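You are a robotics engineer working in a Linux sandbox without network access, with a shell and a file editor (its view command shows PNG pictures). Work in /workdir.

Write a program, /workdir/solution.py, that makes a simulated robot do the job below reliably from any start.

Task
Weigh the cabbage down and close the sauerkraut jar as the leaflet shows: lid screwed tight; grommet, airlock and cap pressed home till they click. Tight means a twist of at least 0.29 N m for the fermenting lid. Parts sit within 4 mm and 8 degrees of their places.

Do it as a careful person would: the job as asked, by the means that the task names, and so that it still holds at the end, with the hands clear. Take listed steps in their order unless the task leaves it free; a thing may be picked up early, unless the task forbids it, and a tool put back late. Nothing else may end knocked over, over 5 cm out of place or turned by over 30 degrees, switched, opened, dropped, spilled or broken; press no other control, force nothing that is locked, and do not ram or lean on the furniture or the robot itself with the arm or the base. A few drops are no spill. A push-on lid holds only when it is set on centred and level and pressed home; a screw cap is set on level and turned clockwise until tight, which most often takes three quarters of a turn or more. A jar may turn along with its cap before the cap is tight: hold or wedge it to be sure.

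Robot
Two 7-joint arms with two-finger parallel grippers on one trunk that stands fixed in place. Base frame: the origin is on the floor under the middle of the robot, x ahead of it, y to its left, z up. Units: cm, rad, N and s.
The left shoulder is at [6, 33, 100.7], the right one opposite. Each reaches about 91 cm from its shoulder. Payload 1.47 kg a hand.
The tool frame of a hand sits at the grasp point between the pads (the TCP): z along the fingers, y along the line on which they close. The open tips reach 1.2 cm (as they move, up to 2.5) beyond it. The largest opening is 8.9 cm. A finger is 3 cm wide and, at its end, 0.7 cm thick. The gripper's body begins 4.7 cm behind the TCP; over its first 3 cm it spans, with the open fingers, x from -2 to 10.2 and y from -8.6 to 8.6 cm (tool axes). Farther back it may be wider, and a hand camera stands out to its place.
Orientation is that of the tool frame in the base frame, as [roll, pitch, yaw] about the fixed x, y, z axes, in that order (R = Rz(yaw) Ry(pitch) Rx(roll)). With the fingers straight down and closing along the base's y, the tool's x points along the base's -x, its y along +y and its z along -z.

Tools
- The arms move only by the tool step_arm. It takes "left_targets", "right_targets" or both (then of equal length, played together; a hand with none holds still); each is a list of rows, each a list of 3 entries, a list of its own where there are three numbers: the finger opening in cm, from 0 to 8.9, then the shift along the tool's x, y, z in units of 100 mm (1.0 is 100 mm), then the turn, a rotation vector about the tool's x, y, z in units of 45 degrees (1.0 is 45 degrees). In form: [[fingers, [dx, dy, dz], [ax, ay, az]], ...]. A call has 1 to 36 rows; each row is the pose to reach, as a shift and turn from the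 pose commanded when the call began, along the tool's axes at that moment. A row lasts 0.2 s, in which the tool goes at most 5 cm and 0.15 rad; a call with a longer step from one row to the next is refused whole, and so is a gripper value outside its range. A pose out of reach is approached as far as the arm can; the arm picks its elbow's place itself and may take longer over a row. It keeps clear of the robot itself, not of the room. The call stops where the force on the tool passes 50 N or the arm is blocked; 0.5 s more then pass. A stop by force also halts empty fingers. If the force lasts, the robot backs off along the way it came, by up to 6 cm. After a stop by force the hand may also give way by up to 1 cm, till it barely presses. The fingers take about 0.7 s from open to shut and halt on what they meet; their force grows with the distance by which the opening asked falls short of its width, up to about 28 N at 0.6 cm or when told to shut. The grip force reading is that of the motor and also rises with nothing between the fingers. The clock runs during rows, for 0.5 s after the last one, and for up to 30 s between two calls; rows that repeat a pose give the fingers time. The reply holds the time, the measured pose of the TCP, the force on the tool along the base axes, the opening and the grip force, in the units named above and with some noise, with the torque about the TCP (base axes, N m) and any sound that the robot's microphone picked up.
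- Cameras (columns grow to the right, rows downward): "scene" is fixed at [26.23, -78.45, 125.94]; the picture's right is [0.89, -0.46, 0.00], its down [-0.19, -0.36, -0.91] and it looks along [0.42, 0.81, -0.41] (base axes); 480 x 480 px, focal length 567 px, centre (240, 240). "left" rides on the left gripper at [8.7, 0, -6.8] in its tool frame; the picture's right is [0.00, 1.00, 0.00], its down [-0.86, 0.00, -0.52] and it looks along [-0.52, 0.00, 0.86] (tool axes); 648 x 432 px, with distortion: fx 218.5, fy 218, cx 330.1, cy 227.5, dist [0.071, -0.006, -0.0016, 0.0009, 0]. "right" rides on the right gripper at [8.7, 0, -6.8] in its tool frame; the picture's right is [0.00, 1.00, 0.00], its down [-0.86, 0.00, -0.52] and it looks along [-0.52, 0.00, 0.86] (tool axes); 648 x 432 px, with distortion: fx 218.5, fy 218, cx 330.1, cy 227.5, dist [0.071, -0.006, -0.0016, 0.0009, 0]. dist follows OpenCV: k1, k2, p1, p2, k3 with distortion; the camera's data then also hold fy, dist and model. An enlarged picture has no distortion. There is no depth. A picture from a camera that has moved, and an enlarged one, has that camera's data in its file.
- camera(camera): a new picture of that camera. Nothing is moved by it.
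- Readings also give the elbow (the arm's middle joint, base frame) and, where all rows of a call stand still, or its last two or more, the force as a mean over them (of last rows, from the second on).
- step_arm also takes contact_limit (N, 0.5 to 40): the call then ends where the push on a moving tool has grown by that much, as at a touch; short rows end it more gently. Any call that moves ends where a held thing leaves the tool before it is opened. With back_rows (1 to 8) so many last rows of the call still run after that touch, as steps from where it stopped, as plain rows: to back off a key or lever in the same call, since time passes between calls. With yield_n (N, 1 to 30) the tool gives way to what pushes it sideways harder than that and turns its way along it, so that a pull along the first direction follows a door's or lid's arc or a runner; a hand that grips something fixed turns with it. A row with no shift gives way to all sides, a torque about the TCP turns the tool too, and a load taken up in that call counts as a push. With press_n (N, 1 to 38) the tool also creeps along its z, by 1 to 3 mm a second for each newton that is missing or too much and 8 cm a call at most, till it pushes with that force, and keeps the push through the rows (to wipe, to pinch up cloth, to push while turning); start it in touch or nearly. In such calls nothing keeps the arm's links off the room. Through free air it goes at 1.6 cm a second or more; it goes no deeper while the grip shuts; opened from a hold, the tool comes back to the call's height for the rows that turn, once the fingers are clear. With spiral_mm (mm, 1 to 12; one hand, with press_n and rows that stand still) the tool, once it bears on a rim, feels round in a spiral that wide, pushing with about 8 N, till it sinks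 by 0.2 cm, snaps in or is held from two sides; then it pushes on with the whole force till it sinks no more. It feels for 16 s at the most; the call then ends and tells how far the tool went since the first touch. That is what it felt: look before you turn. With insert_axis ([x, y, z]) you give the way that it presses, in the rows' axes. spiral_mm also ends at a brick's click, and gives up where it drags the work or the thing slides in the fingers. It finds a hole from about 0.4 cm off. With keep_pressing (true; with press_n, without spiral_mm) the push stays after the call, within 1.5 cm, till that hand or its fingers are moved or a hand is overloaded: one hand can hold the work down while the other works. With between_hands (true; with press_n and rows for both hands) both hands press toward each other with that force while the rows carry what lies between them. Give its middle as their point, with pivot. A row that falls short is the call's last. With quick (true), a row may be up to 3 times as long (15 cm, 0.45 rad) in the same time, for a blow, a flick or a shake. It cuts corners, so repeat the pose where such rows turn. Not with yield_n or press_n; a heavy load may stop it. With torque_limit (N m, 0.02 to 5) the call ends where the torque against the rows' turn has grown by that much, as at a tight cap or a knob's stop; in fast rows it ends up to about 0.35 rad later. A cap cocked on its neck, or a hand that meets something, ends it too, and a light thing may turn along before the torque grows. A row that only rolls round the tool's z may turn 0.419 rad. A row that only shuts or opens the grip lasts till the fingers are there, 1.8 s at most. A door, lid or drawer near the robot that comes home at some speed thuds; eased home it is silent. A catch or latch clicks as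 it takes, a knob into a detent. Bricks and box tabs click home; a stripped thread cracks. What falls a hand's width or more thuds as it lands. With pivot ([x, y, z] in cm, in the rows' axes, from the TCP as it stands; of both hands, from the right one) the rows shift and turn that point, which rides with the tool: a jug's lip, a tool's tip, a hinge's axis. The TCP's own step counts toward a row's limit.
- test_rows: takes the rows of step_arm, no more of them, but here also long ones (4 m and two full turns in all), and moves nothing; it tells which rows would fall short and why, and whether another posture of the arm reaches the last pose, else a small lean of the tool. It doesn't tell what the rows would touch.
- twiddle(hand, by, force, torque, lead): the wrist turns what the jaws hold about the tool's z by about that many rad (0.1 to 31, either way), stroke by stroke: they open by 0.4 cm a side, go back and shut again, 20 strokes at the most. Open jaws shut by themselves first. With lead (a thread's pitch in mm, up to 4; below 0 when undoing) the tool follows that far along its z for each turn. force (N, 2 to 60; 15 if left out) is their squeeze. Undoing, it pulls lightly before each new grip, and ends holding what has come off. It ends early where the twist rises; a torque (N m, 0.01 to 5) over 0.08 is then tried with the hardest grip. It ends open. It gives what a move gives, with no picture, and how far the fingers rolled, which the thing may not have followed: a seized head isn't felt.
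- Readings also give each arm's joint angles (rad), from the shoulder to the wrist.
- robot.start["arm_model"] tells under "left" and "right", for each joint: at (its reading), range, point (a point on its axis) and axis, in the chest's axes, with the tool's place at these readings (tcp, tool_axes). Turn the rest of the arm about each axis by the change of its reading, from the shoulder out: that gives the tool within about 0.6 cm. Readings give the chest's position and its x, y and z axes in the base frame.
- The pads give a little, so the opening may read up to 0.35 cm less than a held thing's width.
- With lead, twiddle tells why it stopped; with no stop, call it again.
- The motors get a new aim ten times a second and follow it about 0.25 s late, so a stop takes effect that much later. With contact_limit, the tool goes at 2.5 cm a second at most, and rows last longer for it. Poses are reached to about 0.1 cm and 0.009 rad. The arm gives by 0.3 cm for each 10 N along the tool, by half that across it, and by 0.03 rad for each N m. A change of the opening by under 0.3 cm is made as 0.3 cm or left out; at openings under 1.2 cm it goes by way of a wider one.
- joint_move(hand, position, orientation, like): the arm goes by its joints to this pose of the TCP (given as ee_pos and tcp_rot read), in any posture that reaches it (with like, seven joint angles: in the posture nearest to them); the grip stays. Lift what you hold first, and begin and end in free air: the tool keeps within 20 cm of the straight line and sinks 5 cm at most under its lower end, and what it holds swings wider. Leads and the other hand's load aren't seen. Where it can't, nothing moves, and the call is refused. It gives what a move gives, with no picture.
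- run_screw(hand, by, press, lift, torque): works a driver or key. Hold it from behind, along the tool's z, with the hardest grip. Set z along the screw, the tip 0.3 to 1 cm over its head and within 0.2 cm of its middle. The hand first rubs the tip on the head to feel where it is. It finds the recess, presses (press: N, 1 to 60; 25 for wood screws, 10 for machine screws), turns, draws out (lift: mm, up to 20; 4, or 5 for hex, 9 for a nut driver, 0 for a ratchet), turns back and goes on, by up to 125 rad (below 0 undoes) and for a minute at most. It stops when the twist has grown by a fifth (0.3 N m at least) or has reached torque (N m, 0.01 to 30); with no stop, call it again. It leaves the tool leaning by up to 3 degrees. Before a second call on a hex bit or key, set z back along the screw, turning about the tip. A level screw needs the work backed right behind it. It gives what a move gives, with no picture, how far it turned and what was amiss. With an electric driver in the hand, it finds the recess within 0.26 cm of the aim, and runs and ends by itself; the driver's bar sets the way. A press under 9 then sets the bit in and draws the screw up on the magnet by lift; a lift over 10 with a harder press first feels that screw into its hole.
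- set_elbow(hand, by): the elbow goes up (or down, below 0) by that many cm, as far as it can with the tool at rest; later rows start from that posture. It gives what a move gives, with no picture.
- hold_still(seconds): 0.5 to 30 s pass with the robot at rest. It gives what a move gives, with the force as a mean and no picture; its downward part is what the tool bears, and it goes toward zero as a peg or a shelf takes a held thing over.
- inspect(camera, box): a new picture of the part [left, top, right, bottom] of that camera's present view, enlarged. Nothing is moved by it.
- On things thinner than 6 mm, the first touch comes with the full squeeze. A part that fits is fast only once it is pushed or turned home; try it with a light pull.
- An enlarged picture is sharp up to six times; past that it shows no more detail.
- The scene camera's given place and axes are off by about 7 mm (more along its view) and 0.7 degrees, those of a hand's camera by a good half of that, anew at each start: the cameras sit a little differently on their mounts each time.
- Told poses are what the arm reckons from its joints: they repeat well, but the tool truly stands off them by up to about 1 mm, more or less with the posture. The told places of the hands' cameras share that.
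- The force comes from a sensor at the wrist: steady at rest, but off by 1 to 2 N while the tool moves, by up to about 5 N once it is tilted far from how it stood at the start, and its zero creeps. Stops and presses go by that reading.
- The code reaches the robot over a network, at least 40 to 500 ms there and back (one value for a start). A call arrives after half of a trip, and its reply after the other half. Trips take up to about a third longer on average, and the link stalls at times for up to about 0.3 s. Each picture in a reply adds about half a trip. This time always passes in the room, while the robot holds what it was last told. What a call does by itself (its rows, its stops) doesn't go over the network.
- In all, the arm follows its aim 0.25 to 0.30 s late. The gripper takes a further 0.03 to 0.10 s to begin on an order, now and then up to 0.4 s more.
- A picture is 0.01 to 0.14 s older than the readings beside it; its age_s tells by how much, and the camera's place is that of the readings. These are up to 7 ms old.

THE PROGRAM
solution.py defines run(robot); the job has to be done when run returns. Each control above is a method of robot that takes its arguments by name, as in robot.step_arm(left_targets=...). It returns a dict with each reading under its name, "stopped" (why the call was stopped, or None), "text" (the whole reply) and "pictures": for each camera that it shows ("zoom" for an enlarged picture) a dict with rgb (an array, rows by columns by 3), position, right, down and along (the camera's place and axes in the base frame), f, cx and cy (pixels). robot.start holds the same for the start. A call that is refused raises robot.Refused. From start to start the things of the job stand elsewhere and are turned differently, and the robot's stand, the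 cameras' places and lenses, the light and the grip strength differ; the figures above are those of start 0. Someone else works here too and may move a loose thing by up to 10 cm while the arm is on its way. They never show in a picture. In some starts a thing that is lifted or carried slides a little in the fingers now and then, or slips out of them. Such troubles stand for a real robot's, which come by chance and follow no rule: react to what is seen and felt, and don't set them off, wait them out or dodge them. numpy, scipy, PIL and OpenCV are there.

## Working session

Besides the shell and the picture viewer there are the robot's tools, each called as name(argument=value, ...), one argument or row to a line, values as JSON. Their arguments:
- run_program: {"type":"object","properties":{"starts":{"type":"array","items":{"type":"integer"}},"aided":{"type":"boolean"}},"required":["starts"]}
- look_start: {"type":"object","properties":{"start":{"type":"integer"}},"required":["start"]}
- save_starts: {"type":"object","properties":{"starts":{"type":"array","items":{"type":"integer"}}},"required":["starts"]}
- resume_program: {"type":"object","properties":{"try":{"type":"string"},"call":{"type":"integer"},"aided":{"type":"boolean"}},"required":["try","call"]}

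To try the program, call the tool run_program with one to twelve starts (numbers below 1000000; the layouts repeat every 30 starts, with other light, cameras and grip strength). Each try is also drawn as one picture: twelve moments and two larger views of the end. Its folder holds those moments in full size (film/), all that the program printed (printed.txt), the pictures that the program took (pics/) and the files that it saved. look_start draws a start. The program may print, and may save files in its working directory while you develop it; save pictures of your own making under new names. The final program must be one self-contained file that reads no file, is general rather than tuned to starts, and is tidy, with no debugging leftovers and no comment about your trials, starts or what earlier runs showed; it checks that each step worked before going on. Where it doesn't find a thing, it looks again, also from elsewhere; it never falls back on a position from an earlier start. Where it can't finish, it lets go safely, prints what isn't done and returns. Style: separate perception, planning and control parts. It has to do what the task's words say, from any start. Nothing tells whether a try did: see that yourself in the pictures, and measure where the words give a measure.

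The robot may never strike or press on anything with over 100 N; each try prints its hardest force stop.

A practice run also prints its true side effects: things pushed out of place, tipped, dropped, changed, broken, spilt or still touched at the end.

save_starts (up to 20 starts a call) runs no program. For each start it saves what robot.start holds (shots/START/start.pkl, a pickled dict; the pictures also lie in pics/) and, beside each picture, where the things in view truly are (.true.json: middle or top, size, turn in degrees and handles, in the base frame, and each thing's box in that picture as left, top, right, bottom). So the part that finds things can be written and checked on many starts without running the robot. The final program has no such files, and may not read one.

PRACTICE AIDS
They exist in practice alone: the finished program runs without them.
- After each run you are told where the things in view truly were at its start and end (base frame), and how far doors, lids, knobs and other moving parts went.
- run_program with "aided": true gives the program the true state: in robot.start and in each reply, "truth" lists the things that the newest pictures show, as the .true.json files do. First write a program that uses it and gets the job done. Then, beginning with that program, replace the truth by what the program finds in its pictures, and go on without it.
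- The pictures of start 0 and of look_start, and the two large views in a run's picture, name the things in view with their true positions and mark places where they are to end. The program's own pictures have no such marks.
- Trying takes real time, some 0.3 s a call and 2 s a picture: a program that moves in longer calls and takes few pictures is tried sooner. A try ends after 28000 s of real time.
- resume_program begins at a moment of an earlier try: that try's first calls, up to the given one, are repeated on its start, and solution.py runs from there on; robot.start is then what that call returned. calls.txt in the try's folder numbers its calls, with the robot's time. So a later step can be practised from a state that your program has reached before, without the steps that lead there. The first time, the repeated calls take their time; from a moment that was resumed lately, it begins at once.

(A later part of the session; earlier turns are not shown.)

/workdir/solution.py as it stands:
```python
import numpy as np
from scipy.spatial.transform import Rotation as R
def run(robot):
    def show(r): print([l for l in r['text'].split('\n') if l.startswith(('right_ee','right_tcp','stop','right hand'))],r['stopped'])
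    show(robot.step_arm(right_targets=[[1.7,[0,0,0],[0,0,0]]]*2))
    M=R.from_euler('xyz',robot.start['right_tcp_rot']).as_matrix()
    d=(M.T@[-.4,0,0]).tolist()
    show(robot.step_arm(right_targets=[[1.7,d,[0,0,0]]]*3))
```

```bash
cd /workdir; ls; wc -l src/*.py; cat tmp/mk.sh
```

```text
__pycache__
pics
runs
shots
solution.py
src
start0
tmp
    96 src/a_base.py
   306 src/b_parts.py
   383 src/c_percep.py
   309 src/d_plan.py
   228 src/e_control.py
   728 src/f_job.py
  2050 total
#!/bin/bash
cd /workdir; cat src/[a-f]_*.py > solution.py
[ -n "$1" ] && cat tmp/$1.py >> solution.py
python3 -m py_compile solution.py && wc -l solution.py
```

```bash
cd /workdir; cat src/a_base.py src/b_parts.py
```

```text
"""Weigh the cabbage down and close the sauerkraut jar with its fermenting lid and airlock.

The parts go on in the leaflet's order: press disc, two half weights, sealing ring, lid,
grommet, airlock cup, float bell, dust cap. Only their shapes and colours are known beforehand;
all places come from the hand cameras and from touch. Units: cm, rad, N, N m.
"""
from copy import copy
from dataclasses import dataclass, field, replace
from functools import lru_cache
from itertools import chain, product

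import cv2
import numpy as np
from scipy.ndimage import gaussian_filter1d
from scipy.optimize import least_squares
from scipy.spatial.transform import Rotation


class Setback(Exception):
    """A step went wrong in a way that a new try may mend."""


class Stuck(Exception):
    """The job cannot be finished."""


# ======================================================================================
# Geometry
# ======================================================================================

UP = np.array([0.0, 0.0, 1.0])
DEG = np.pi / 180


def turn(vector):
    return Rotation.from_rotvec(vector).as_matrix()


def turn_of(matrix):
    return Rotation.from_matrix(matrix).as_rotvec()


def direction(angle):
    return np.array([np.cos(angle), np.sin(angle), 0.0])


def bearing(vector):
    return np.arctan2(vector[1], vector[0])


def wrap(angle):
    return (angle + np.pi) % (2 * np.pi) - np.pi


def apart(a, b):
    """Level distance between places."""
    return np.linalg.norm((np.asarray(a) - b)[..., :2], axis=-1)


@dataclass
class Pose:
    place: np.ndarray
    axes: np.ndarray = field(default_factory=lambda: np.eye(3))

    def __matmul__(self, other):
        return Pose(self.carry(other.place), self.axes @ other.axes)

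    def carry(self, points):
        return np.asarray(points) @ self.axes.T + self.place

    def inverse(self):
        return Pose(-self.place @ self.axes, self.axes.T)

    def shifted(self, step):
        return Pose(self.place + step, self.axes)

    def turned(self, vector, about):
        matrix = turn(vector)
        return Pose(about + matrix @ (self.place - about), matrix @ self.axes)

    @property
    def yaw(self):
        return bearing(self.axes[:, 0])

    @property
    def up(self):
        return self.axes[:, 2]

    @property
    def tilt(self):
        return np.arccos(np.clip(self.axes[2, 2], -1, 1))


def upright(place, yaw=0.0):
    return Pose(np.array(place, float), turn(UP * yaw))


# ======================================================================================
# The things of the job. A thing's frame has its origin in the middle of its foot.
# ======================================================================================

# A tint weighs the logarithms of red, green and blue; a clear edge is a step of about 1 in it.
RED = np.array([2.0, -2.0, 0.0])
GREEN = np.array([-2.0, 4.0, -2.0])
BLUE = np.array([-2.0, 0.0, 2.0])
ORANGE = np.array([1.2, 0.4, -1.6])
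TAN = np.array([4.0, 0.0, -3.0])
PURPLE = np.array([1.2, -2.4, 1.2])
BRIGHT = np.array([0.8, 1.7, 0.0])
DARK = np.array([-1.0, -1.0, 0.0])


@dataclass
class Wall:
    """An upright wall: its ground plan with outward normals, its heights, and the tint behind it."""
    points: np.ndarray
    normals: np.ndarray
    low: float
    high: float
    tint: np.ndarray

    def outline(self, places, axes, eye, count=None):
        """Where it meets what lies behind it (its foot if facing the eye, else its top): points, normals, tangents."""
        skip = max(1, len(self.points) // count) if count else 1
        normals = self.normals[::skip] @ axes.T
        points = places[:, None] + self.points[::skip] @ axes.T
        facing = np.sum((eye - points) * normals, -1) > 0
        return points + np.where(facing, self.low, self.high)[..., None] * axes[:, 2], normals, np.cross(axes[:, 2], normals)


@dataclass
class Solid:
    """A shape of convex pieces, which has an outline however it lies."""
    pieces: list
    tint: np.ndarray

    @property
    def points(self):
        return np.concatenate(self.pieces)

    def outline(self, places, axes, eye, count=None):
        sight = places.mean(0) - eye
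        across = np.linalg.svd(sight[None])[2][1:]

        def flat(points):
            return np.float32((points + sight) @ across.T / ((points + sight) @ sight)[:, None] * (sight @ sight))

        pieces = [piece @ axes.T for piece in self.pieces]
        loops = [piece[cv2.convexHull(flat(piece), returnPoints=False)[:, 0]] for piece in pieces]
        lengths = [np.cumsum(np.linalg.norm(flat(loop) - np.roll(flat(loop), 1, 0), axis=1)) for loop in loops]
        spacing, parts = max(length[-1] for length in lengths) / (count or 72), []
        for loop, length in zip(loops, lengths):
            before, points, after = (
                np.stack([np.interp(np.arange(0, length[-1], spacing) + step, length, values, period=length[-1])
                          for values in loop.T], 1) for step in (-0.05, 0, 0.05))
            normals = np.cross(after - before, points + sight)
            normals *= (np.sign(np.sum(normals * (points - loop.mean(0)), 1)) / np.linalg.norm(normals, axis=1))[:, None]
            others = [flat(other) for other in loops if other is not loop]
            bare = [all(cv2.pointPolygonTest(other, point, True) < -0.05 for other in others) for point in flat(points).tolist()]
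            parts.append(np.stack([points, normals, after - before])[:, bare])
        points, normals, tangents = np.concatenate(parts, 1)
        return places[:, None] + points, normals, tangents


def arc(radius, count, start=0.0, end=2 * np.pi, centre=0.0):
    angles = start + (end - start) * (np.arange(count) + 0.5) / count
    normals = np.stack([np.cos(angles), np.sin(angles), 0 * angles], 1)
    return radius * normals + [centre, 0.0, 0.0], normals


def round_wall(radius, low, high, tint, count=72):
    return Wall(*arc(radius, count), low, high, tint)


def oval_wall(half_length, half_width, low, high, tint, count=48):
    points, normals = arc(1.0, count)
    normals = normals / [half_length, half_width, 1]
    return Wall(points * [half_length, half_width, 0], normals / np.linalg.norm(normals, axis=1)[:, None], low, high, tint)


def bore_wall(radius, low, high, tint, count=32):
    points, normals = arc(radius, count)
    return Wall(points, -normals, low, high, tint)


def flat_wall(half_length, distance, angle, low, high, tint, count=24):
    along = np.linspace(-half_length, half_length, count)[:, None] * direction(angle + np.pi / 2)
    return Wall(along + distance * direction(angle), np.tile(direction(angle), (count, 1)), low, high, tint)


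LEAN = 31 * DEG       # at this lean of the fingers the hand camera looks straight down


@dataclass
class Grip:
    width: float          # between the fingers once they hold
    opening: float        # on the way there
    order: float          # the opening to ask for
    height: float         # of the fingers' lowest corner over the foot
    aside: float = 0.0    # of the grip from the axis
    leans: tuple = (LEAN, 42 * DEG)
    leeway: float = 0.45  # how much wider it may turn out


@dataclass(eq=False)
class Thing:
    name: str
    radius: float
    height: float
    walls: list           # the outline that is looked for
    colour: tuple         # against the board's, as logarithms: green, red over green, blue over green
    spots: np.ndarray     # points that show this colour
    lumps: list           # the room it takes, as tubes: x, y, inner radius, outer radius, top
    grip: Grip = None
    round: bool = True
    shaded: bool = False  # its colour may stray farther than usual

    @property
    def extent(self):
        """How far it reaches from its middle."""
        return np.hypot(self.radius, self.height / 2)

    def middle(self, pose):
        return pose.carry(UP * self.height / 2)


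def spots_round(radius, height):
    return arc(radius, 6)[0] + UP * height


JAR_LUMPS = [(0, 0, 3.83, 4.6, 12.6), (0, 0, 4.6, 5.7, 11.0), (0, 0, 4.6, 6.5, 2.6)]
CABBAGE = Thing(
    "cabbage", 6.0, 8.6, [round_wall(4.4, 1.5, 8.6, PURPLE)],
    (-0.4, 0.45, 0.3), spots_round(2.5, 7.5), JAR_LUMPS)
JAR = Thing(
    "jar", 3.9, 12.6, [round_wall(3.83, 12.6, 12.6, PURPLE, 96)],
    CABBAGE.colour, CABBAGE.spots, JAR_LUMPS)
DISC = Thing(
    "press disc", 3.7, 3.5, [round_wall(3.7, 0.0, 0.25, BRIGHT, 96)],
    (0.55, 0.03, -0.03), spots_round(2.2, 0.25), [(0, 0, 0, 3.7, 0.25), (0, 0, 0, 0.53, 3.5)],
    Grip(1.05, 3.5, 0.3, 2.2))
WEIGHT = Thing(
    "half weight", 3.7, 3.0,
    [Wall(*arc(3.5, 48, -1.33, 1.33, -1.8), 0.0, 1.4, TAN), flat_wall(3.2, 1.2, np.pi, 0.0, 1.4, TAN, 36)],
    (0.35, 0.19, -0.26), np.array([(x, y * side, 1.5) for x, y in ((-0.7, 2.7), (-0.6, 1.6), (0.7, 1.4)) for side in (1, -1)]),
    [(0.2, 0, 0, 1.6, 1.5), (-0.2, 2.1, 0, 1.5, 1.5), (-0.2, -2.1, 0, 1.5, 1.5), (0, 0, 0, 0.68, 3.0)],
    Grip(1.35, 3.5, 0.6, 2.2, leans=(38 * DEG, 45 * DEG)), round=False)
RING = Thing(
    "sealing ring", 4.25, 0.9, [round_wall(4.25, 0.65, 0.9, RED), bore_wall(3.4, 0.0, 0.9, RED, 48)],
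    (-0.05, 0.65, -0.2), spots_round(3.85, 0.9), [(0, 0, 3.4, 4.25, 0.9)],
    Grip(0.85, 2.5, 0.2, 0.22, 3.8))
LID = Thing(
    "lid", 4.7, 3.2, [round_wall(4.7, 0.0, 1.7, GREEN), bore_wall(0.75, 3.2, 3.2, BRIGHT)],
    (0.1, -0.4, -0.31), spots_round(3.3, 1.7), [(0, 0, 0, 4.7, 1.7), (0, 0, 0, 2.1, 3.2)],
    Grip(4.05, 5.6, 3.3, 1.95))
GROMMET = Thing(
    "grommet", 1.15, 1.9, [round_wall(1.15, 0.8, 1.9, DARK, 48)],
    (-0.6, 0.05, -0.04), spots_round(0.75, 1.9), [(0, 0, 0, 1.15, 1.9)],
    Grip(1.9, 3.4, 1.4, 1.05))
CUP = Thing(
    "airlock cup", 1.7, 7.3, [round_wall(1.72, 2.0, 7.3, ORANGE)],
    (-0.15, 0.47, -0.8), spots_round(0.8, 4.5), [(0, 0, 0, 1.72, 7.3)],
    Grip(3.4, 5.2, 2.7, 5.0))
BELL = Thing(
    "float bell", 1.2, 3.0, [round_wall(1.18, 2.95, 2.95, BRIGHT, 48)],
    (0.55, 0.03, -0.03), spots_round(0.6, 3.0), [(0, 0, 0, 1.2, 3.0)],
    Grip(2.4, 4.2, 1.7, 2.1))
CAP = Thing(
    "dust cap", 2.05, 1.2, [round_wall(2.05, 0.0, 1.1, BLUE)],
    (-0.03, -0.42, 0.47), spots_round(1.2, 1.2), [(0, 0, 0, 2.05, 1.2)],
    Grip(4.1, 5.8, 3.4, 0.25))

# In the fingers the grommet is squashed, and the bell's top lies in the hand's shadow.
IN_HAND = {GROMMET: replace(GROMMET, walls=[oval_wall(1.12, 0.88, 0.8, 1.9, DARK)]),
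           BELL: replace(BELL, walls=[Wall(*arc(1.2, 24, -1.0, 1.0), 0.0, 3.0, BRIGHT)])}
CLICKING = (GROMMET, CUP, CAP)
# Shells that are open below but have the same outline either way up: their height, and radii on the plain closed face.
SHELLS = {BELL: (3.0, (0.4, 0.6, 0.8, 0.95)), CAP: (1.2, (0.6, 1.2, 1.5, 1.75))}


def prism(plan, low, high):
    return np.concatenate([plan + UP * low, plan + UP * high])


def drum(radius, low, high):
    return prism(arc(radius, 36)[0], low, high)


@dataclass
class Tumbled:
    """What is needed to stand a thing up again after a fall."""
    shape: Thing          # the thing with an outline for any attitude
    rests: tuple          # the tilts about its y axis at which it stays lying
    steady: float         # from this tilt it still drops back on its foot
    handles: list         # where the fingers can take it, the surest first: the middle of the grip, and its width
    faces: list           # the same for grips along its axis
    surface: np.ndarray   # points on its walls and upper faces

    def lying(self, tilt, yaw):
        """Its pose with the middle over the origin and the lowest point at height 0."""
        axes = turn(UP * yaw) @ turn([0, tilt, 0])
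        return Pose(-axes[:, 2] * [1, 1, 0] * self.shape.height / 2 - UP * (self.surface @ axes[2]).min(), axes)


def tumbled(thing, pieces, rests, steady, handles, faces=()):
    spots = thing.spots + 0.5 * UP * (pieces[0][:, 2].mean() - thing.spots[0, 2])
    shape = replace(thing, walls=[Solid(pieces, thing.walls[0].tint)], spots=spots, round=False, shaded=True)
    handles, faces = ([(np.array(grip[:3]), grip[3]) for grip in grips]
                      for grips in (handles, [(0, 0, thing.height / 2, thing.height), *faces]))
    surface = []
    for low, high in (np.split(piece, 2) for piece in pieces):
        surface += [np.linspace(low, high, 5)] + ([] if thing is RING else [np.linspace(high, high[::-1], 9)])
    surface = np.concatenate(surface).reshape(-1, 3)
    return thing, Tumbled(shape, tuple(np.array(rests) * DEG), steady * DEG, handles, faces, surface)


TUMBLED = dict([
    tumbled(DISC, [drum(3.7, 0, 0.25), drum(0.53, 0.25, 3.5)], [0, 136], 45, [(0, 0, 2.3, 1.05), (0, 0, 0.12, 7.4)]),
    tumbled(WEIGHT, [prism(arc(3.5, 36, -1.42, 1.42, -1.8)[0], 0, 1.42), drum(0.6, 1.42, 3.0)], [0, 90, 126, -90], 30,
            [(0, 0, 2.3, 1.35), (-1.1, 0, 0.75, 6.9)],
            [(-1.0, y * side, 0.71, 1.42) for y in (0.9, 1.2, 1.5, 1.8) for side in (1, -1)]),
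    tumbled(RING, [drum(4.25, 0.65, 0.9), drum(3.8, 0, 0.65)], [0, 180], 72, [(0, 3.6, 0.35, 0.55), (0, 3.8, 0.75, 0.85)]),
    tumbled(LID, [drum(4.7, 0, 1.7), drum(2.1, 1.7, 3.2)], [0, 180], 63, [(0, 0, 2.6, 4.05), (0, 4.5, 0.4, 0.5)]),
    tumbled(GROMMET, [drum(1.15, 0.88, 1.9), drum(0.62, 0, 0.88)], [0, 90, 180], 0, [(0, 0, z, 1.9) for z in (1.4, 0.95)]),
    tumbled(CUP, [drum(1.68, 2.05, 7.3), drum(0.38, 0, 2.05)], [0, 90, 180], 0, [(0, 0, z, 3.4) for z in (5.0, 6.3, 3.0)]),
    tumbled(BELL, [drum(1.2, 0, 3.0)], [0, 90, 180], 0, [(0, 0, z, 2.4) for z in (1.5, 2.3, 0.7)]),
    tumbled(CAP, [drum(2.05, 0, 1.2)], [0, 90, 180], 35, [(0, 0, 0.6, 4.1)])])

LABEL_DISTANCE, LABEL_HALF_WIDTH, LABEL_HEIGHTS = 4.6, 2.2, (3.3, 4.3, 5.3)
IN_RACK = {GROMMET: 1.5, CUP: 0.3}    # height of the foot over the board while it stands in the rack
RACK_RADIUS, RACK_HEIGHT = 3.0, 2.3
RACK_HOLE = Thing("rack", 0.5, 0.0, [bore_wall(0.48, 0.0, 0.0, BRIGHT)], WEIGHT.colour, spots_round(1.0, 0.0), [])

# What each part is lined up with, and the height of its foot over the jar's once it is set on.
SEATS = {DISC: (JAR, 8.6), WEIGHT: (JAR, 8.85), RING: (JAR, 11.9), LID: (RING, 11.9), GROMMET: (LID, 13.75),
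         CUP: (GROMMET, 13.55), BELL: (CUP, 16.65), CAP: (CUP, 19.95)}
LID_TRAVEL = 0.5      # from set on to tight
PEG_FROM_AXIS = 1.8
STEM_CLEARANCE = 0.07  # a weight goes down this much farther out, to pass the disc's stem
THREAD_PITCH = 0.37


@dataclass(eq=False)
class Item:
    """One part of the job and where it was last seen."""
    thing: Thing
    pose: Pose = None
    fallen: bool = False  # it may lie in any way
    fitted: bool = False


# ======================================================================================
# The hand's shape, in the tool frame
# ======================================================================================

WIDE_OPEN = 8.9


def tool_axes(heading, lean=LEAN):
    """Fingers down and leaning out along the heading, the camera on the outer side."""
    return turn(UP * heading) @ turn([0, -lean, 0]) @ np.diag([1.0, -1.0, -1.0])


def heading_of(pose):
    return bearing(np.cross(UP, pose.axes[:, 1]))


def tip_length(opening):
    return np.sqrt(4.95 ** 2 - (opening / 2 - 1) ** 2) - 2.35


def finger_boxes(opening):
    """Pad, backing bar, joint and link of both fingers, as two opposite corners each."""
    one = np.array([[(-1.5, 0.0, -4.2), (1.5, 0.68, 0.0)], [(-0.75, 0.68, -4.5), (0.75, 1.3, -0.8)],
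                    [(-1.4, 0.55, -5.1), (1.4, 1.7, -3.9)], [(-0.7, 1.5, -7.5), (0.7, 2.5, -4.5)],
                    [(-0.7, 2.5, -7.5), (0.7, 3.5, -5.4)], [(-0.7, 3.5, -7.5), (0.7, 5.0, -6.2)]])
    one += [0, opening / 2, tip_length(opening)]
    return np.concatenate([one, one * [1, -1, 1]])


BODY_BOXES = np.array([[(-2.3, -5.2, -10), (2.3, 5.2, -4.7)], [(-3.8, -5.2, -24), (3.8, 5.2, -10)],
                       [(-5.8, -1.7, -12.4), (-3.3, 1.7, -8.4)], [(2, -2, -9.7), (11.1, 2, -6.5)],
                       [(-11, -7, -29), (5, 7, -21)]])


def box_edges(boxes, spacing):
    points = []
    for corners in boxes:
        for axis in range(3):
            spans = [corners[:, k] for k in range(3)]
            spans[axis] = np.linspace(*spans[axis], int(np.ptp(spans[axis]) / spacing) + 2)
            points.append(np.stack(np.meshgrid(*spans), -1).reshape(-1, 3))
    return np.unique(np.concatenate(points), axis=0)


@lru_cache(maxsize=None)
def hand_points(opening):
    fingers = finger_boxes(opening)
    tips = [0, 1, 6, 7]
    return np.concatenate([box_edges(fingers[tips], 0.5), box_edges(np.delete(fingers, tips, 0), 1.5),
                           box_edges(BODY_BOXES, 2.5)])
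```

```bash
cd /workdir; cat src/c_percep.py
```

```text
# ======================================================================================
# Perception
# ======================================================================================

def ball_round(thing, pose):
    """Middle and radius of a ball that holds the thing with room to spare."""
    return thing.middle(pose), thing.extent + 0.9


def camera_pose(picture):
    return Pose(np.array(picture["position"], float),
                np.array([picture["right"], picture["down"], picture["along"]], float).T)


class View:
    """A picture with its camera's pose and lens."""

    def __init__(self, picture, camera, hides=None):
        self.camera = camera
        self.hides = hides or (lambda points: np.zeros(points.shape[:-1], bool))
        self.focal = np.array([picture["f"], picture.get("fy", picture["f"])])
        self.centre = np.array([picture["cx"], picture["cy"]])
        self.distortion = picture.get("dist")
        self.rgb = np.asarray(picture["rgb"], np.float32) + 12
        self.logs = np.log(cv2.GaussianBlur(self.rgb, (0, 0), 0.8))
        self.neutral = None
        self.tint_maps = {}

    def project(self, points):
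        local = (np.asarray(points) - self.camera.place) @ self.camera.axes
        flat = np.clip(local[..., :2] / np.maximum(local[..., 2:], 0.1), -2, 2)
        if self.distortion is not None:
            k1, k2, p1, p2, k3 = self.distortion
            x, y = flat[..., 0], flat[..., 1]
            r2 = x * x + y * y
            gain = 1 + r2 * (k1 + r2 * (k2 + r2 * k3))
            flat = np.stack([x * gain + 2 * p1 * x * y + p2 * (r2 + 2 * x * x),
                             y * gain + p1 * (r2 + 2 * y * y) + 2 * p2 * x * y], -1)
        return flat * self.focal + self.centre

    def shows(self, pixels):
        return np.all((pixels > 2) & (pixels < np.array(self.rgb.shape[1::-1]) - 3), axis=-1)

    @staticmethod
    def sample(image, pixels):
        """The image at pixels of shape (rows, columns, 2)."""
        maps = np.asarray(pixels - 0.5, np.float32)
        return np.concatenate([cv2.remap(image, maps[k:k + 30000], None, cv2.INTER_LINEAR,
                                         borderMode=cv2.BORDER_REPLICATE) for k in range(0, len(maps), 30000)])

    def tint_map(self, tint):
        if tuple(tint) not in self.tint_maps:
            self.tint_maps[tuple(tint)] = self.logs @ tint.astype(np.float32)
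        return self.tint_maps[tuple(tint)]

    def sees(self, points):
        return self.shows(self.project(points)) & ~self.hides(points)

    def behind(self, cover, margin=4):
        """This view, but with all that lies behind the outline round these points taken as hidden."""
        outline, view = cv2.convexHull(np.float32(self.project(cover))), copy(self)
        view.hides = lambda points: self.hides(points) | np.array(
            [cv2.pointPolygonTest(outline, pixel, True) > -margin for pixel in self.project(points).tolist()])
        return view

    def balance(self, points):
        """Take the commonest colour at these points as the board's."""
        points = points[self.sees(points)]
        if len(points) > 20:
            logs = self.sample(self.logs, self.project(points[::len(points) // 400 + 1])[:, None])[:, 0]
            colours = np.hstack([0.25 * logs[:, 1:2], logs[:, ::2] - logs[:, 1:2]])
            alike = np.linalg.norm(colours - colours[:, None], axis=-1) < 0.06
            self.neutral = np.median(logs[alike[np.argmax(alike.sum(1))]], axis=0)

    def likeness(self, colour, points):
        """How well the picture has that colour (up to 1) at points of shape (rows, columns, 3)."""
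        if self.neutral is None:
            return np.ones(points.shape[:-1])
        red, green, blue = np.moveaxis(self.sample(self.logs, self.project(points)) - self.neutral, -1, 0)
        spread = 0.11 + 0.35 * np.hypot(*colour[1:])
        hue = (red - green - colour[1]) ** 2 + (blue - green - colour[2]) ** 2
        return np.exp(-0.5 * (hue / spread ** 2 + ((green - colour[0]) / 0.45) ** 2))


def outline_scores(view, thing, places, axes, gap):
    """For each place, how much of the thing's outline shows the right step in tint (up to 1)."""
    total, count = 0.0, 0
    for wall in thing.walls:
        points, normals, _ = wall.outline(places, axes, view.camera.place, 24)
        tints = view.tint_map(wall.tint)
        inner, outer = view.project(points - gap * normals), view.project(points + gap * normals)
        steps = np.clip(view.sample(tints, inner) - view.sample(tints, outer), -0.5, 1) * view.shows(outer)
        total = total + steps.mean(1) * len(wall.points)
        count += len(wall.points)
    return total / count


def grid(centre, half_sizes, steps):
    spans = [c + np.arange(-int(h / s), int(h / s) + 1) * s
             for c, h, s in zip(centre, half_sizes, np.broadcast_to(steps, 3))]
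    return np.stack(np.meshgrid(*spans, indexing="ij"), -1).reshape(-1, 3)


def search(view, thing, places, attitudes, gap, keep=1, spacing=None):
    """The best matches among the places and attitudes, well apart, as (score, pose)."""
    found = []
    for axes in attitudes:
        alike = view.likeness(thing.colour, places[:, None] + thing.spots @ axes.T).mean(1) ** (0.45 if thing.shaded else 1)
        likely = places[alike > 0.45]
        if len(likely):
            scores = outline_scores(view, thing, likely, axes, gap) * np.minimum(1, alike[alike > 0.45] / 0.8)
            found += [(scores[k], Pose(likely[k], axes)) for k in np.argsort(-scores)[:40 * keep]]
    best = []
    for score, pose in sorted(found, key=lambda match: -match[0]):
        if len(best) < keep and all(apart(pose.place, other.place) > (spacing or thing.radius) for _, other in best):
            best.append((score, pose))
    return best


def find_edges(view, wall, pose, reach):
    """Edges near a wall's outline: (outline points, their pull per cm moved, offsets in cm, found)."""
    (points,), normals, tangents = wall.outline(pose.place[None], pose.axes, view.camera.place)
    pixels = view.project(points)
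    slopes = np.stack([view.project(points + 0.01 * axis) - pixels for axis in np.eye(3)], -1) / 0.01
    tangents = np.einsum("nij,nj->ni", slopes, tangents)
    across = np.stack([tangents[:, 1], -tangents[:, 0]], 1) / np.linalg.norm(tangents, axis=1, keepdims=True)
    across *= np.sign(np.einsum("ni,nij,nj->n", across, slopes, normals))[:, None]
    pulls = np.einsum("ni,nij->nj", across, slopes)
    scale = np.linalg.norm(pulls, axis=1)
    usable = view.shows(pixels) & ~view.hides(points)

    span = max(2.0, reach * np.median(scale))
    offsets = np.arange(-int(span) - 6, int(span) + 7.0)
    profiles = view.sample(view.rgb, pixels[:, None] + offsets[:, None] * across[:, None])
    steps = -4 * gaussian_filter1d(profiles, 1.3, axis=1, order=1) / gaussian_filter1d(profiles, 5, axis=1)
    steps = steps @ wall.tint
    peaks = (steps >= np.roll(steps, 1, 1)) & (steps > np.roll(steps, -1, 1)) & (np.abs(offsets) <= span)
    at = np.argmax(np.where(peaks, steps, 0) * np.exp(-0.5 * (offsets / span) ** 2), 1).clip(1, len(offsets) - 2)
    before, peak, after = (steps[np.arange(len(at)), at + k] for k in (-1, 0, 1))
    fine = offsets[at] + 0.5 * (before - after) / np.minimum(before - 2 * peak + after, -1e-6)
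    found = (peak > 0.2) & (np.abs(fine) <= span + 1)
    return points[usable], (pulls / scale[:, None])[usable], (fine / scale)[usable], found[usable]


def slack(z, tilt=0.0, spin=0.5, side=2.0, heading=0.0):
    """How far a fit may move from its guess: in height, tilting along the heading, in yaw, across the heading."""
    frame = np.kron(np.eye(2), turn(UP * heading))
    return frame @ np.diag((np.array([2.0, side, z, 0.0, tilt, spin]) + 1e-5) ** -2.0) @ frame.T


def refine(view, thing, guess, prior, reach=0.4, others=()):
    """Fit the thing's outline to the edges in one view or more. Gives the pose and the share of outline seen."""
    pixel = np.linalg.norm(guess.place - view.camera.place) / view.focal[0]
    noise = max(0.015, 0.7 * pixel)
    prior = prior + np.diag([0, 0, 0, 0, 0, 1e10 * thing.round])
    middle = np.array([0, 0, thing.height / 2])
    change, pose, support = np.zeros(6), guess, 0.0
    for window in np.maximum(reach * np.array([1, 1, 0.5, 0.5, 0.25, 0.25]), 4 * noise):
        points, pulls, offsets, found = (np.concatenate(column) for column in zip(
            *(find_edges(each, wall, pose, window) for each in (view, *others) for wall in thing.walls)))
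        if found.sum() < 10:
            return guess, 0.0
        jacobian = np.hstack([pulls, np.cross(points - pose.carry(middle), pulls)])[found]
        step = np.zeros(6)
        for tolerance in np.geomspace(window, max(2 * noise, window / 5), 6):
            weights = 1 / (1 + ((offsets[found] - jacobian @ step) / tolerance) ** 2) ** 2 / (4 * noise) ** 2
            step = np.linalg.solve(jacobian.T * weights @ jacobian + prior,
                                   jacobian.T @ (weights * offsets[found]) - prior @ change)
        change += step
        pose = guess.turned(change[3:], guess.carry(middle)).shifted(change[:3])
        support = np.sum(np.abs(offsets[found] - jacobian @ step) < 2.5 * noise) / len(found)
    return pose, support


def locate(view, thing, guess, doubt, loose_z=0.15, spin=0.5):
    """The thing's pose within `doubt` cm of the guess, and the share of its outline seen."""
    step = max(0.1, doubt / 10)
    yaws = [0.0] if thing.round or not spin else np.arange(-20, 21, 4) * DEG
    matches = search(view, thing, grid(guess.place, (doubt, doubt, 0), step),
                     [turn(UP * yaw) @ guess.axes for yaw in yaws], 1.5 * step, keep=3, spacing=2.2 * step)
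    fits = [refine(view, thing, start, slack(loose_z, spin=spin), 2.5 * step) for _, start in matches]
    return max(fits + [(guess, 0.0)], key=lambda fit: fit[1])


def locate_held(view, thing, guess, heading):
    """The same for a thing between the fingers, which can slide along their faces but not across."""
    shape = IN_HAND.get(thing, thing)
    kept = refine(view, shape, guess, slack(0.05, 0.0, 0.0, 0.05, heading), 0.2)
    slid = [refine(view, shape, guess.shifted(-UP * drop), slack(0.2, 0.03, 0.1, 0.05, heading), 0.5) for drop in (0, 0.4)]
    return max([kept] + slid, key=lambda fit: fit[1] + 0.15 * (fit is kept))


def locate_again(view, thing, known):
    """The pose of a thing that has hardly moved, unless it shows far better a little way off."""
    near, off = refine(view, thing, known, slack(0.05), 0.25), locate(view, thing, known, 0.8, loose_z=0.05)
    pose, support = off if off[1] > max(0.85, near[1] + 0.2) else near
    return Pose(np.array([*pose.place[:2], known.place[2]]), known.axes) if support > 0.45 else known


def discover(view, thing, places, taken=()):
    """The thing's pose if it stands upright at one of the places and not on a taken one."""
    yaws = [0.0] if thing.round else np.arange(0, 360, 15) * DEG
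    places = places[view.shows(view.project(places))]
    if not len(places):
        return None
    best, best_score = None, 0.5
    for score, guess in search(view, thing, places, [turn(UP * yaw) for yaw in yaws], 0.45, keep=4):
        pose, support = refine(view, thing, guess, slack(0.3), reach=0.6)
        if score * support > best_score and all(apart(pose.place, other) > 1.5 for other in taken):
            best, best_score = pose, score * support
    return best


def lying_matches(view, thing, places, gap, keep=1):
    """For each way that the thing can lie, its best matches over the places, well turned apart, as (score, pose)."""
    tumble, best = TUMBLED[thing], []
    for tilt in tumble.rests:
        yaws = [0.0] if thing.round and abs(np.sin(tilt)) < 0.1 else np.arange(0, 360, 15) * DEG
        lies = [tumble.lying(tilt, yaw) for yaw in yaws]
        matches = [match for lie in lies for match in search(view, tumble.shape, places + lie.place, [lie.axes], gap)]
        kept = []
        for score, pose in sorted(matches, key=lambda match: -match[0]):
            if len(kept) < keep and all(np.linalg.norm(turn_of(pose.axes @ other.axes.T)) > 40 * DEG for _, other in kept):
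                kept.append((score, pose))
        best += kept
    return best


def discover_lying(view, thing, places, taken):
    """Roughly the thing's pose if it lies, in whatever way, at one of the places and not on a taken one."""
    core, surround = (places[:, None] + arc(radius, 12)[0] + UP * 0.8
                      for radius in (3.8 if thing is RING else 0.6, thing.extent + 0.9))
    inner, outer = (np.median(view.sample(view.tint_map(thing.walls[0].tint), view.project(ring)), axis=1)
                    for ring in (core, surround))
    contrast = np.minimum(inner - outer, 1.5) * np.sqrt(view.likeness(thing.colour, core).mean(1)) * view.sees(places)
    best, best_score = None, 0.4
    for _ in range(10):
        if contrast.max() < 0.25:
            break
        peak = places[np.argmax(contrast)]
        contrast[apart(places, peak) < 4] = 0
        for score, pose in lying_matches(view, thing, grid(peak, (2.5, 2.5, 0), 0.35), 0.35):
            if score > best_score and all(apart(thing.middle(pose), other) > 2.0 for other in taken):
                best, best_score = pose, score
    return best


def openness(views, thing, pose):
    """Over 0 if the shading in the ends shows the thing's top to be open and its foot to be closed."""
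    evidence, (top, radii) = 0.0, SHELLS[thing]
    for view, (height, side) in product(views, ((0.0, -1), (top, 1))):
        end = pose.carry(np.concatenate([arc(radius, 24)[0] for radius in radii]) + UP * height)
        sight = view.camera.place - end.mean(0)
        facing = side * sight @ pose.up / np.linalg.norm(sight)
        if 0.3 < facing < 0.95 and view.sees(end).mean() > 0.8:
            shades = view.sample(view.logs, view.project(end[view.sees(end)][None]))[0].mean(1)
            evidence += side * np.clip(np.ptp(np.quantile(shades, [0.08, 0.92])) - 0.25, -0.25, 0.25)
    return evidence


def lowest_point(thing, pose):
    return pose.carry(TUMBLED[thing].surface)[:, 2].min()


def study(views, thing, near, floor):
    """The pose of a thing that lies in any way near a place, and its score, from one view from above and others."""
    shape, loose = TUMBLED[thing].shape, np.diag(np.array([2.0, 2.0, 1.0, 0.3, 0.3, 0.5]) ** -2.0)
    turned_over = Pose(UP * (SHELLS[thing][0] if thing in SHELLS else thing.height), turn([0, np.pi, 0]))

    def fit(guess):
        sight = views[0].camera.place - guess.place
        places = guess.place + np.arange(-1.8, 2.5, 0.3)[:, None] * sight / sight[2]
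        scores = sum(outline_scores(view, shape, places, guess.axes, 0.3) for view in views)
        pose, support = refine(views[0], shape, Pose(places[np.argmax(scores)], guess.axes), loose, 0.6, views[1:])
        pose, support = refine(views[0], shape, pose, loose, 0.3, views[1:])
        lowest = lowest_point(thing, pose)
        return pose, support - 0.15 * min(abs(lowest - near[2]), 1.2) - 0.5 * max(0.0, floor - 0.25 - lowest)

    guesses = [guess for _, guess in lying_matches(views[0], thing, grid(near, (2.5, 2.5, 0), 0.2), 0.22, keep=4)]
    pose, score = max([(None, 0.0), *map(fit, guesses)], key=lambda found: found[1])
    if pose is None:
        return None, 0.0
    if thing in SHELLS:
        return pose @ turned_over if openness(views, thing, pose) > 0 else pose, score
    return max((pose, score), fit(pose @ turned_over), key=lambda found: found[1])


def label_bearing(view, jar):
    """The way that the jar's label faces, if the view shows it."""
    angles = np.arange(0, 360) * DEG
    across = LABEL_HALF_WIDTH + np.array([-1.6, -0.6, -0.2, 0.2, 0.6])
    local = np.array([(LABEL_DISTANCE, side * y, z) for y in across for side in (1, -1) for z in LABEL_HEIGHTS])
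    points = np.stack([upright(jar, angle).carry(local) for angle in angles])
    pale = -view.sample(view.tint_map(PURPLE - BRIGHT / 2), view.project(points)).reshape(len(angles), len(across), -1)
    scores = np.clip(pale[:, :3].mean(1) - pale[:, 3:].mean(1), -1, 2).mean(1)
    sight = view.camera.place - points.mean(1)
    normals = np.stack([direction(angle) for angle in angles])
    facing = np.einsum("ni,ni->n", normals, sight) > 0.25 * np.linalg.norm(sight, axis=1)
    scores *= facing & view.sees(points).all(1)
    if scores.max() < 0.45:
        return None
    return bearing(np.maximum(0, scores - 0.8 * scores.max()) @ normals)


def area_within(points):
    """Points, 1 cm apart, that fill the level outline round the given ones."""
    outline = cv2.convexHull(points[:, :2].astype(np.float32))
    filling = grid((points.min(0) + points.max(0)) / 2, np.ptp(points, axis=0) * [0.5, 0.5, 0], 1.0)
    return filling[[cv2.pointPolygonTest(outline, (float(x), float(y)), False) >= 0 for x, y, _ in filling]]


def board_area(view, near):
    """Points, 1 cm apart, of the board on which the thing at `near` stands."""
    view.balance(np.concatenate([arc(radius, 60)[0] + near for radius in (5.2, 5.8, 6.5)]))
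    points = grid(near, (60, 60, 0), 0.5).reshape(241, 241, 3)
    square, distance = np.ones((3, 3)), apart(points, near)
    steps = cv2.morphologyEx(view.sample(view.logs, view.project(points)), cv2.MORPH_GRADIENT, square).max(-1)
    plain = (view.likeness((0, 0, 0), points) > 0.6) & (steps < 0.15) & view.sees(points)
    _, patches = cv2.connectedComponents(cv2.morphologyEx(plain.astype(np.uint8), cv2.MORPH_OPEN, square))
    return area_within(points[(distance < 5) | ((patches > 0) & np.isin(patches, patches[distance < 7]))])


def solve_mount(sightings, height, doubt):
    """The camera's true pose in its told frame, from (told camera pose, seen place) of one fixed point.

    That point's height is known within `doubt`. Also gives its place and the worst miss."""
    local = [camera.inverse().carry(place) for camera, place in sightings]

    def misses(guess):
        mount = Pose(guess[:3], turn(guess[3:6]))
        places = [(camera @ mount).carry(point) - guess[6:] for (camera, _), point in zip(sightings, local)]
        return np.concatenate([np.ravel(places) / 0.05, guess[:3] / 0.6, guess[3:6] / 0.008,
                               (guess[8:] - height) / doubt])

    best = least_squares(misses, np.concatenate([np.zeros(6), sightings[0][1]])).x
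    return Pose(best[:3], turn(best[3:6])), best[6:], 0.05 * np.abs(misses(best)[:-7]).max()


class Eye:
    """The camera on one hand."""

    def __init__(self, link, arm):
        self.link, self.arm = link, arm
        self.lens = link.start["pictures"][arm.side]
        self.told = arm.pose.inverse() @ camera_pose(self.lens)
        self.error = Pose(np.zeros(3))

    def tool_for(self, target, distance, heading, lean=LEAN):
        """The tool's pose that has the camera look straight at the target."""
        axes = tool_axes(heading, lean)
        mount = self.told @ self.error
        return Pose(target - axes @ mount.carry([0, 0, distance]), axes)

    def wide(self):
        return self._view(self.link.call("camera", camera=self.arm.side)["pictures"][self.arm.side])

    def close_up(self, *balls):
        """An enlarged view that holds the balls, each given as (middle, radius)."""
        whole = View(self.lens, self.arm.pose @ self.told @ self.error)
        corners = np.concatenate([middle + radius * np.concatenate([whole.camera.axes.T[:2], -whole.camera.axes.T[:2]])
                                  for middle, radius in balls])
        pixels = whole.project(corners)
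        size = np.array(whole.rgb.shape[1::-1], float)
        half = size / 2 * np.clip(np.max(np.ptp(pixels, axis=0) / size), 1 / 6, 1)
        middle = np.clip((pixels.min(0) + pixels.max(0)) / 2, half, size - half)
        box = [int(round(v)) for v in (*(middle - half), *(middle + half))]
        return self._view(self.link.call("inspect", camera=self.arm.side, box=box)["pictures"]["zoom"])

    def _view(self, picture):
        camera = Pose(self.arm.pose.carry(self.told.place), camera_pose(picture).axes) @ self.error
        to_tool = self.arm.pose.inverse()
        boxes = np.sort(finger_boxes(self.arm.width), axis=1) + [[-0.08], [0.08]]
        origin = to_tool.carry(camera.place)

        def hides(points):
            rays = (to_tool.carry(points) - origin)[..., None, None, :] + 1e-9
            crossings = np.sort((boxes - origin) / rays, axis=-2)
            enter, leave = crossings[..., 0, :].max(-1), crossings[..., 1, :].min(-1)
            return np.any((enter < leave) & (enter < 1) & (leave > 0), axis=-1)

        return View(picture, camera, hides)
```

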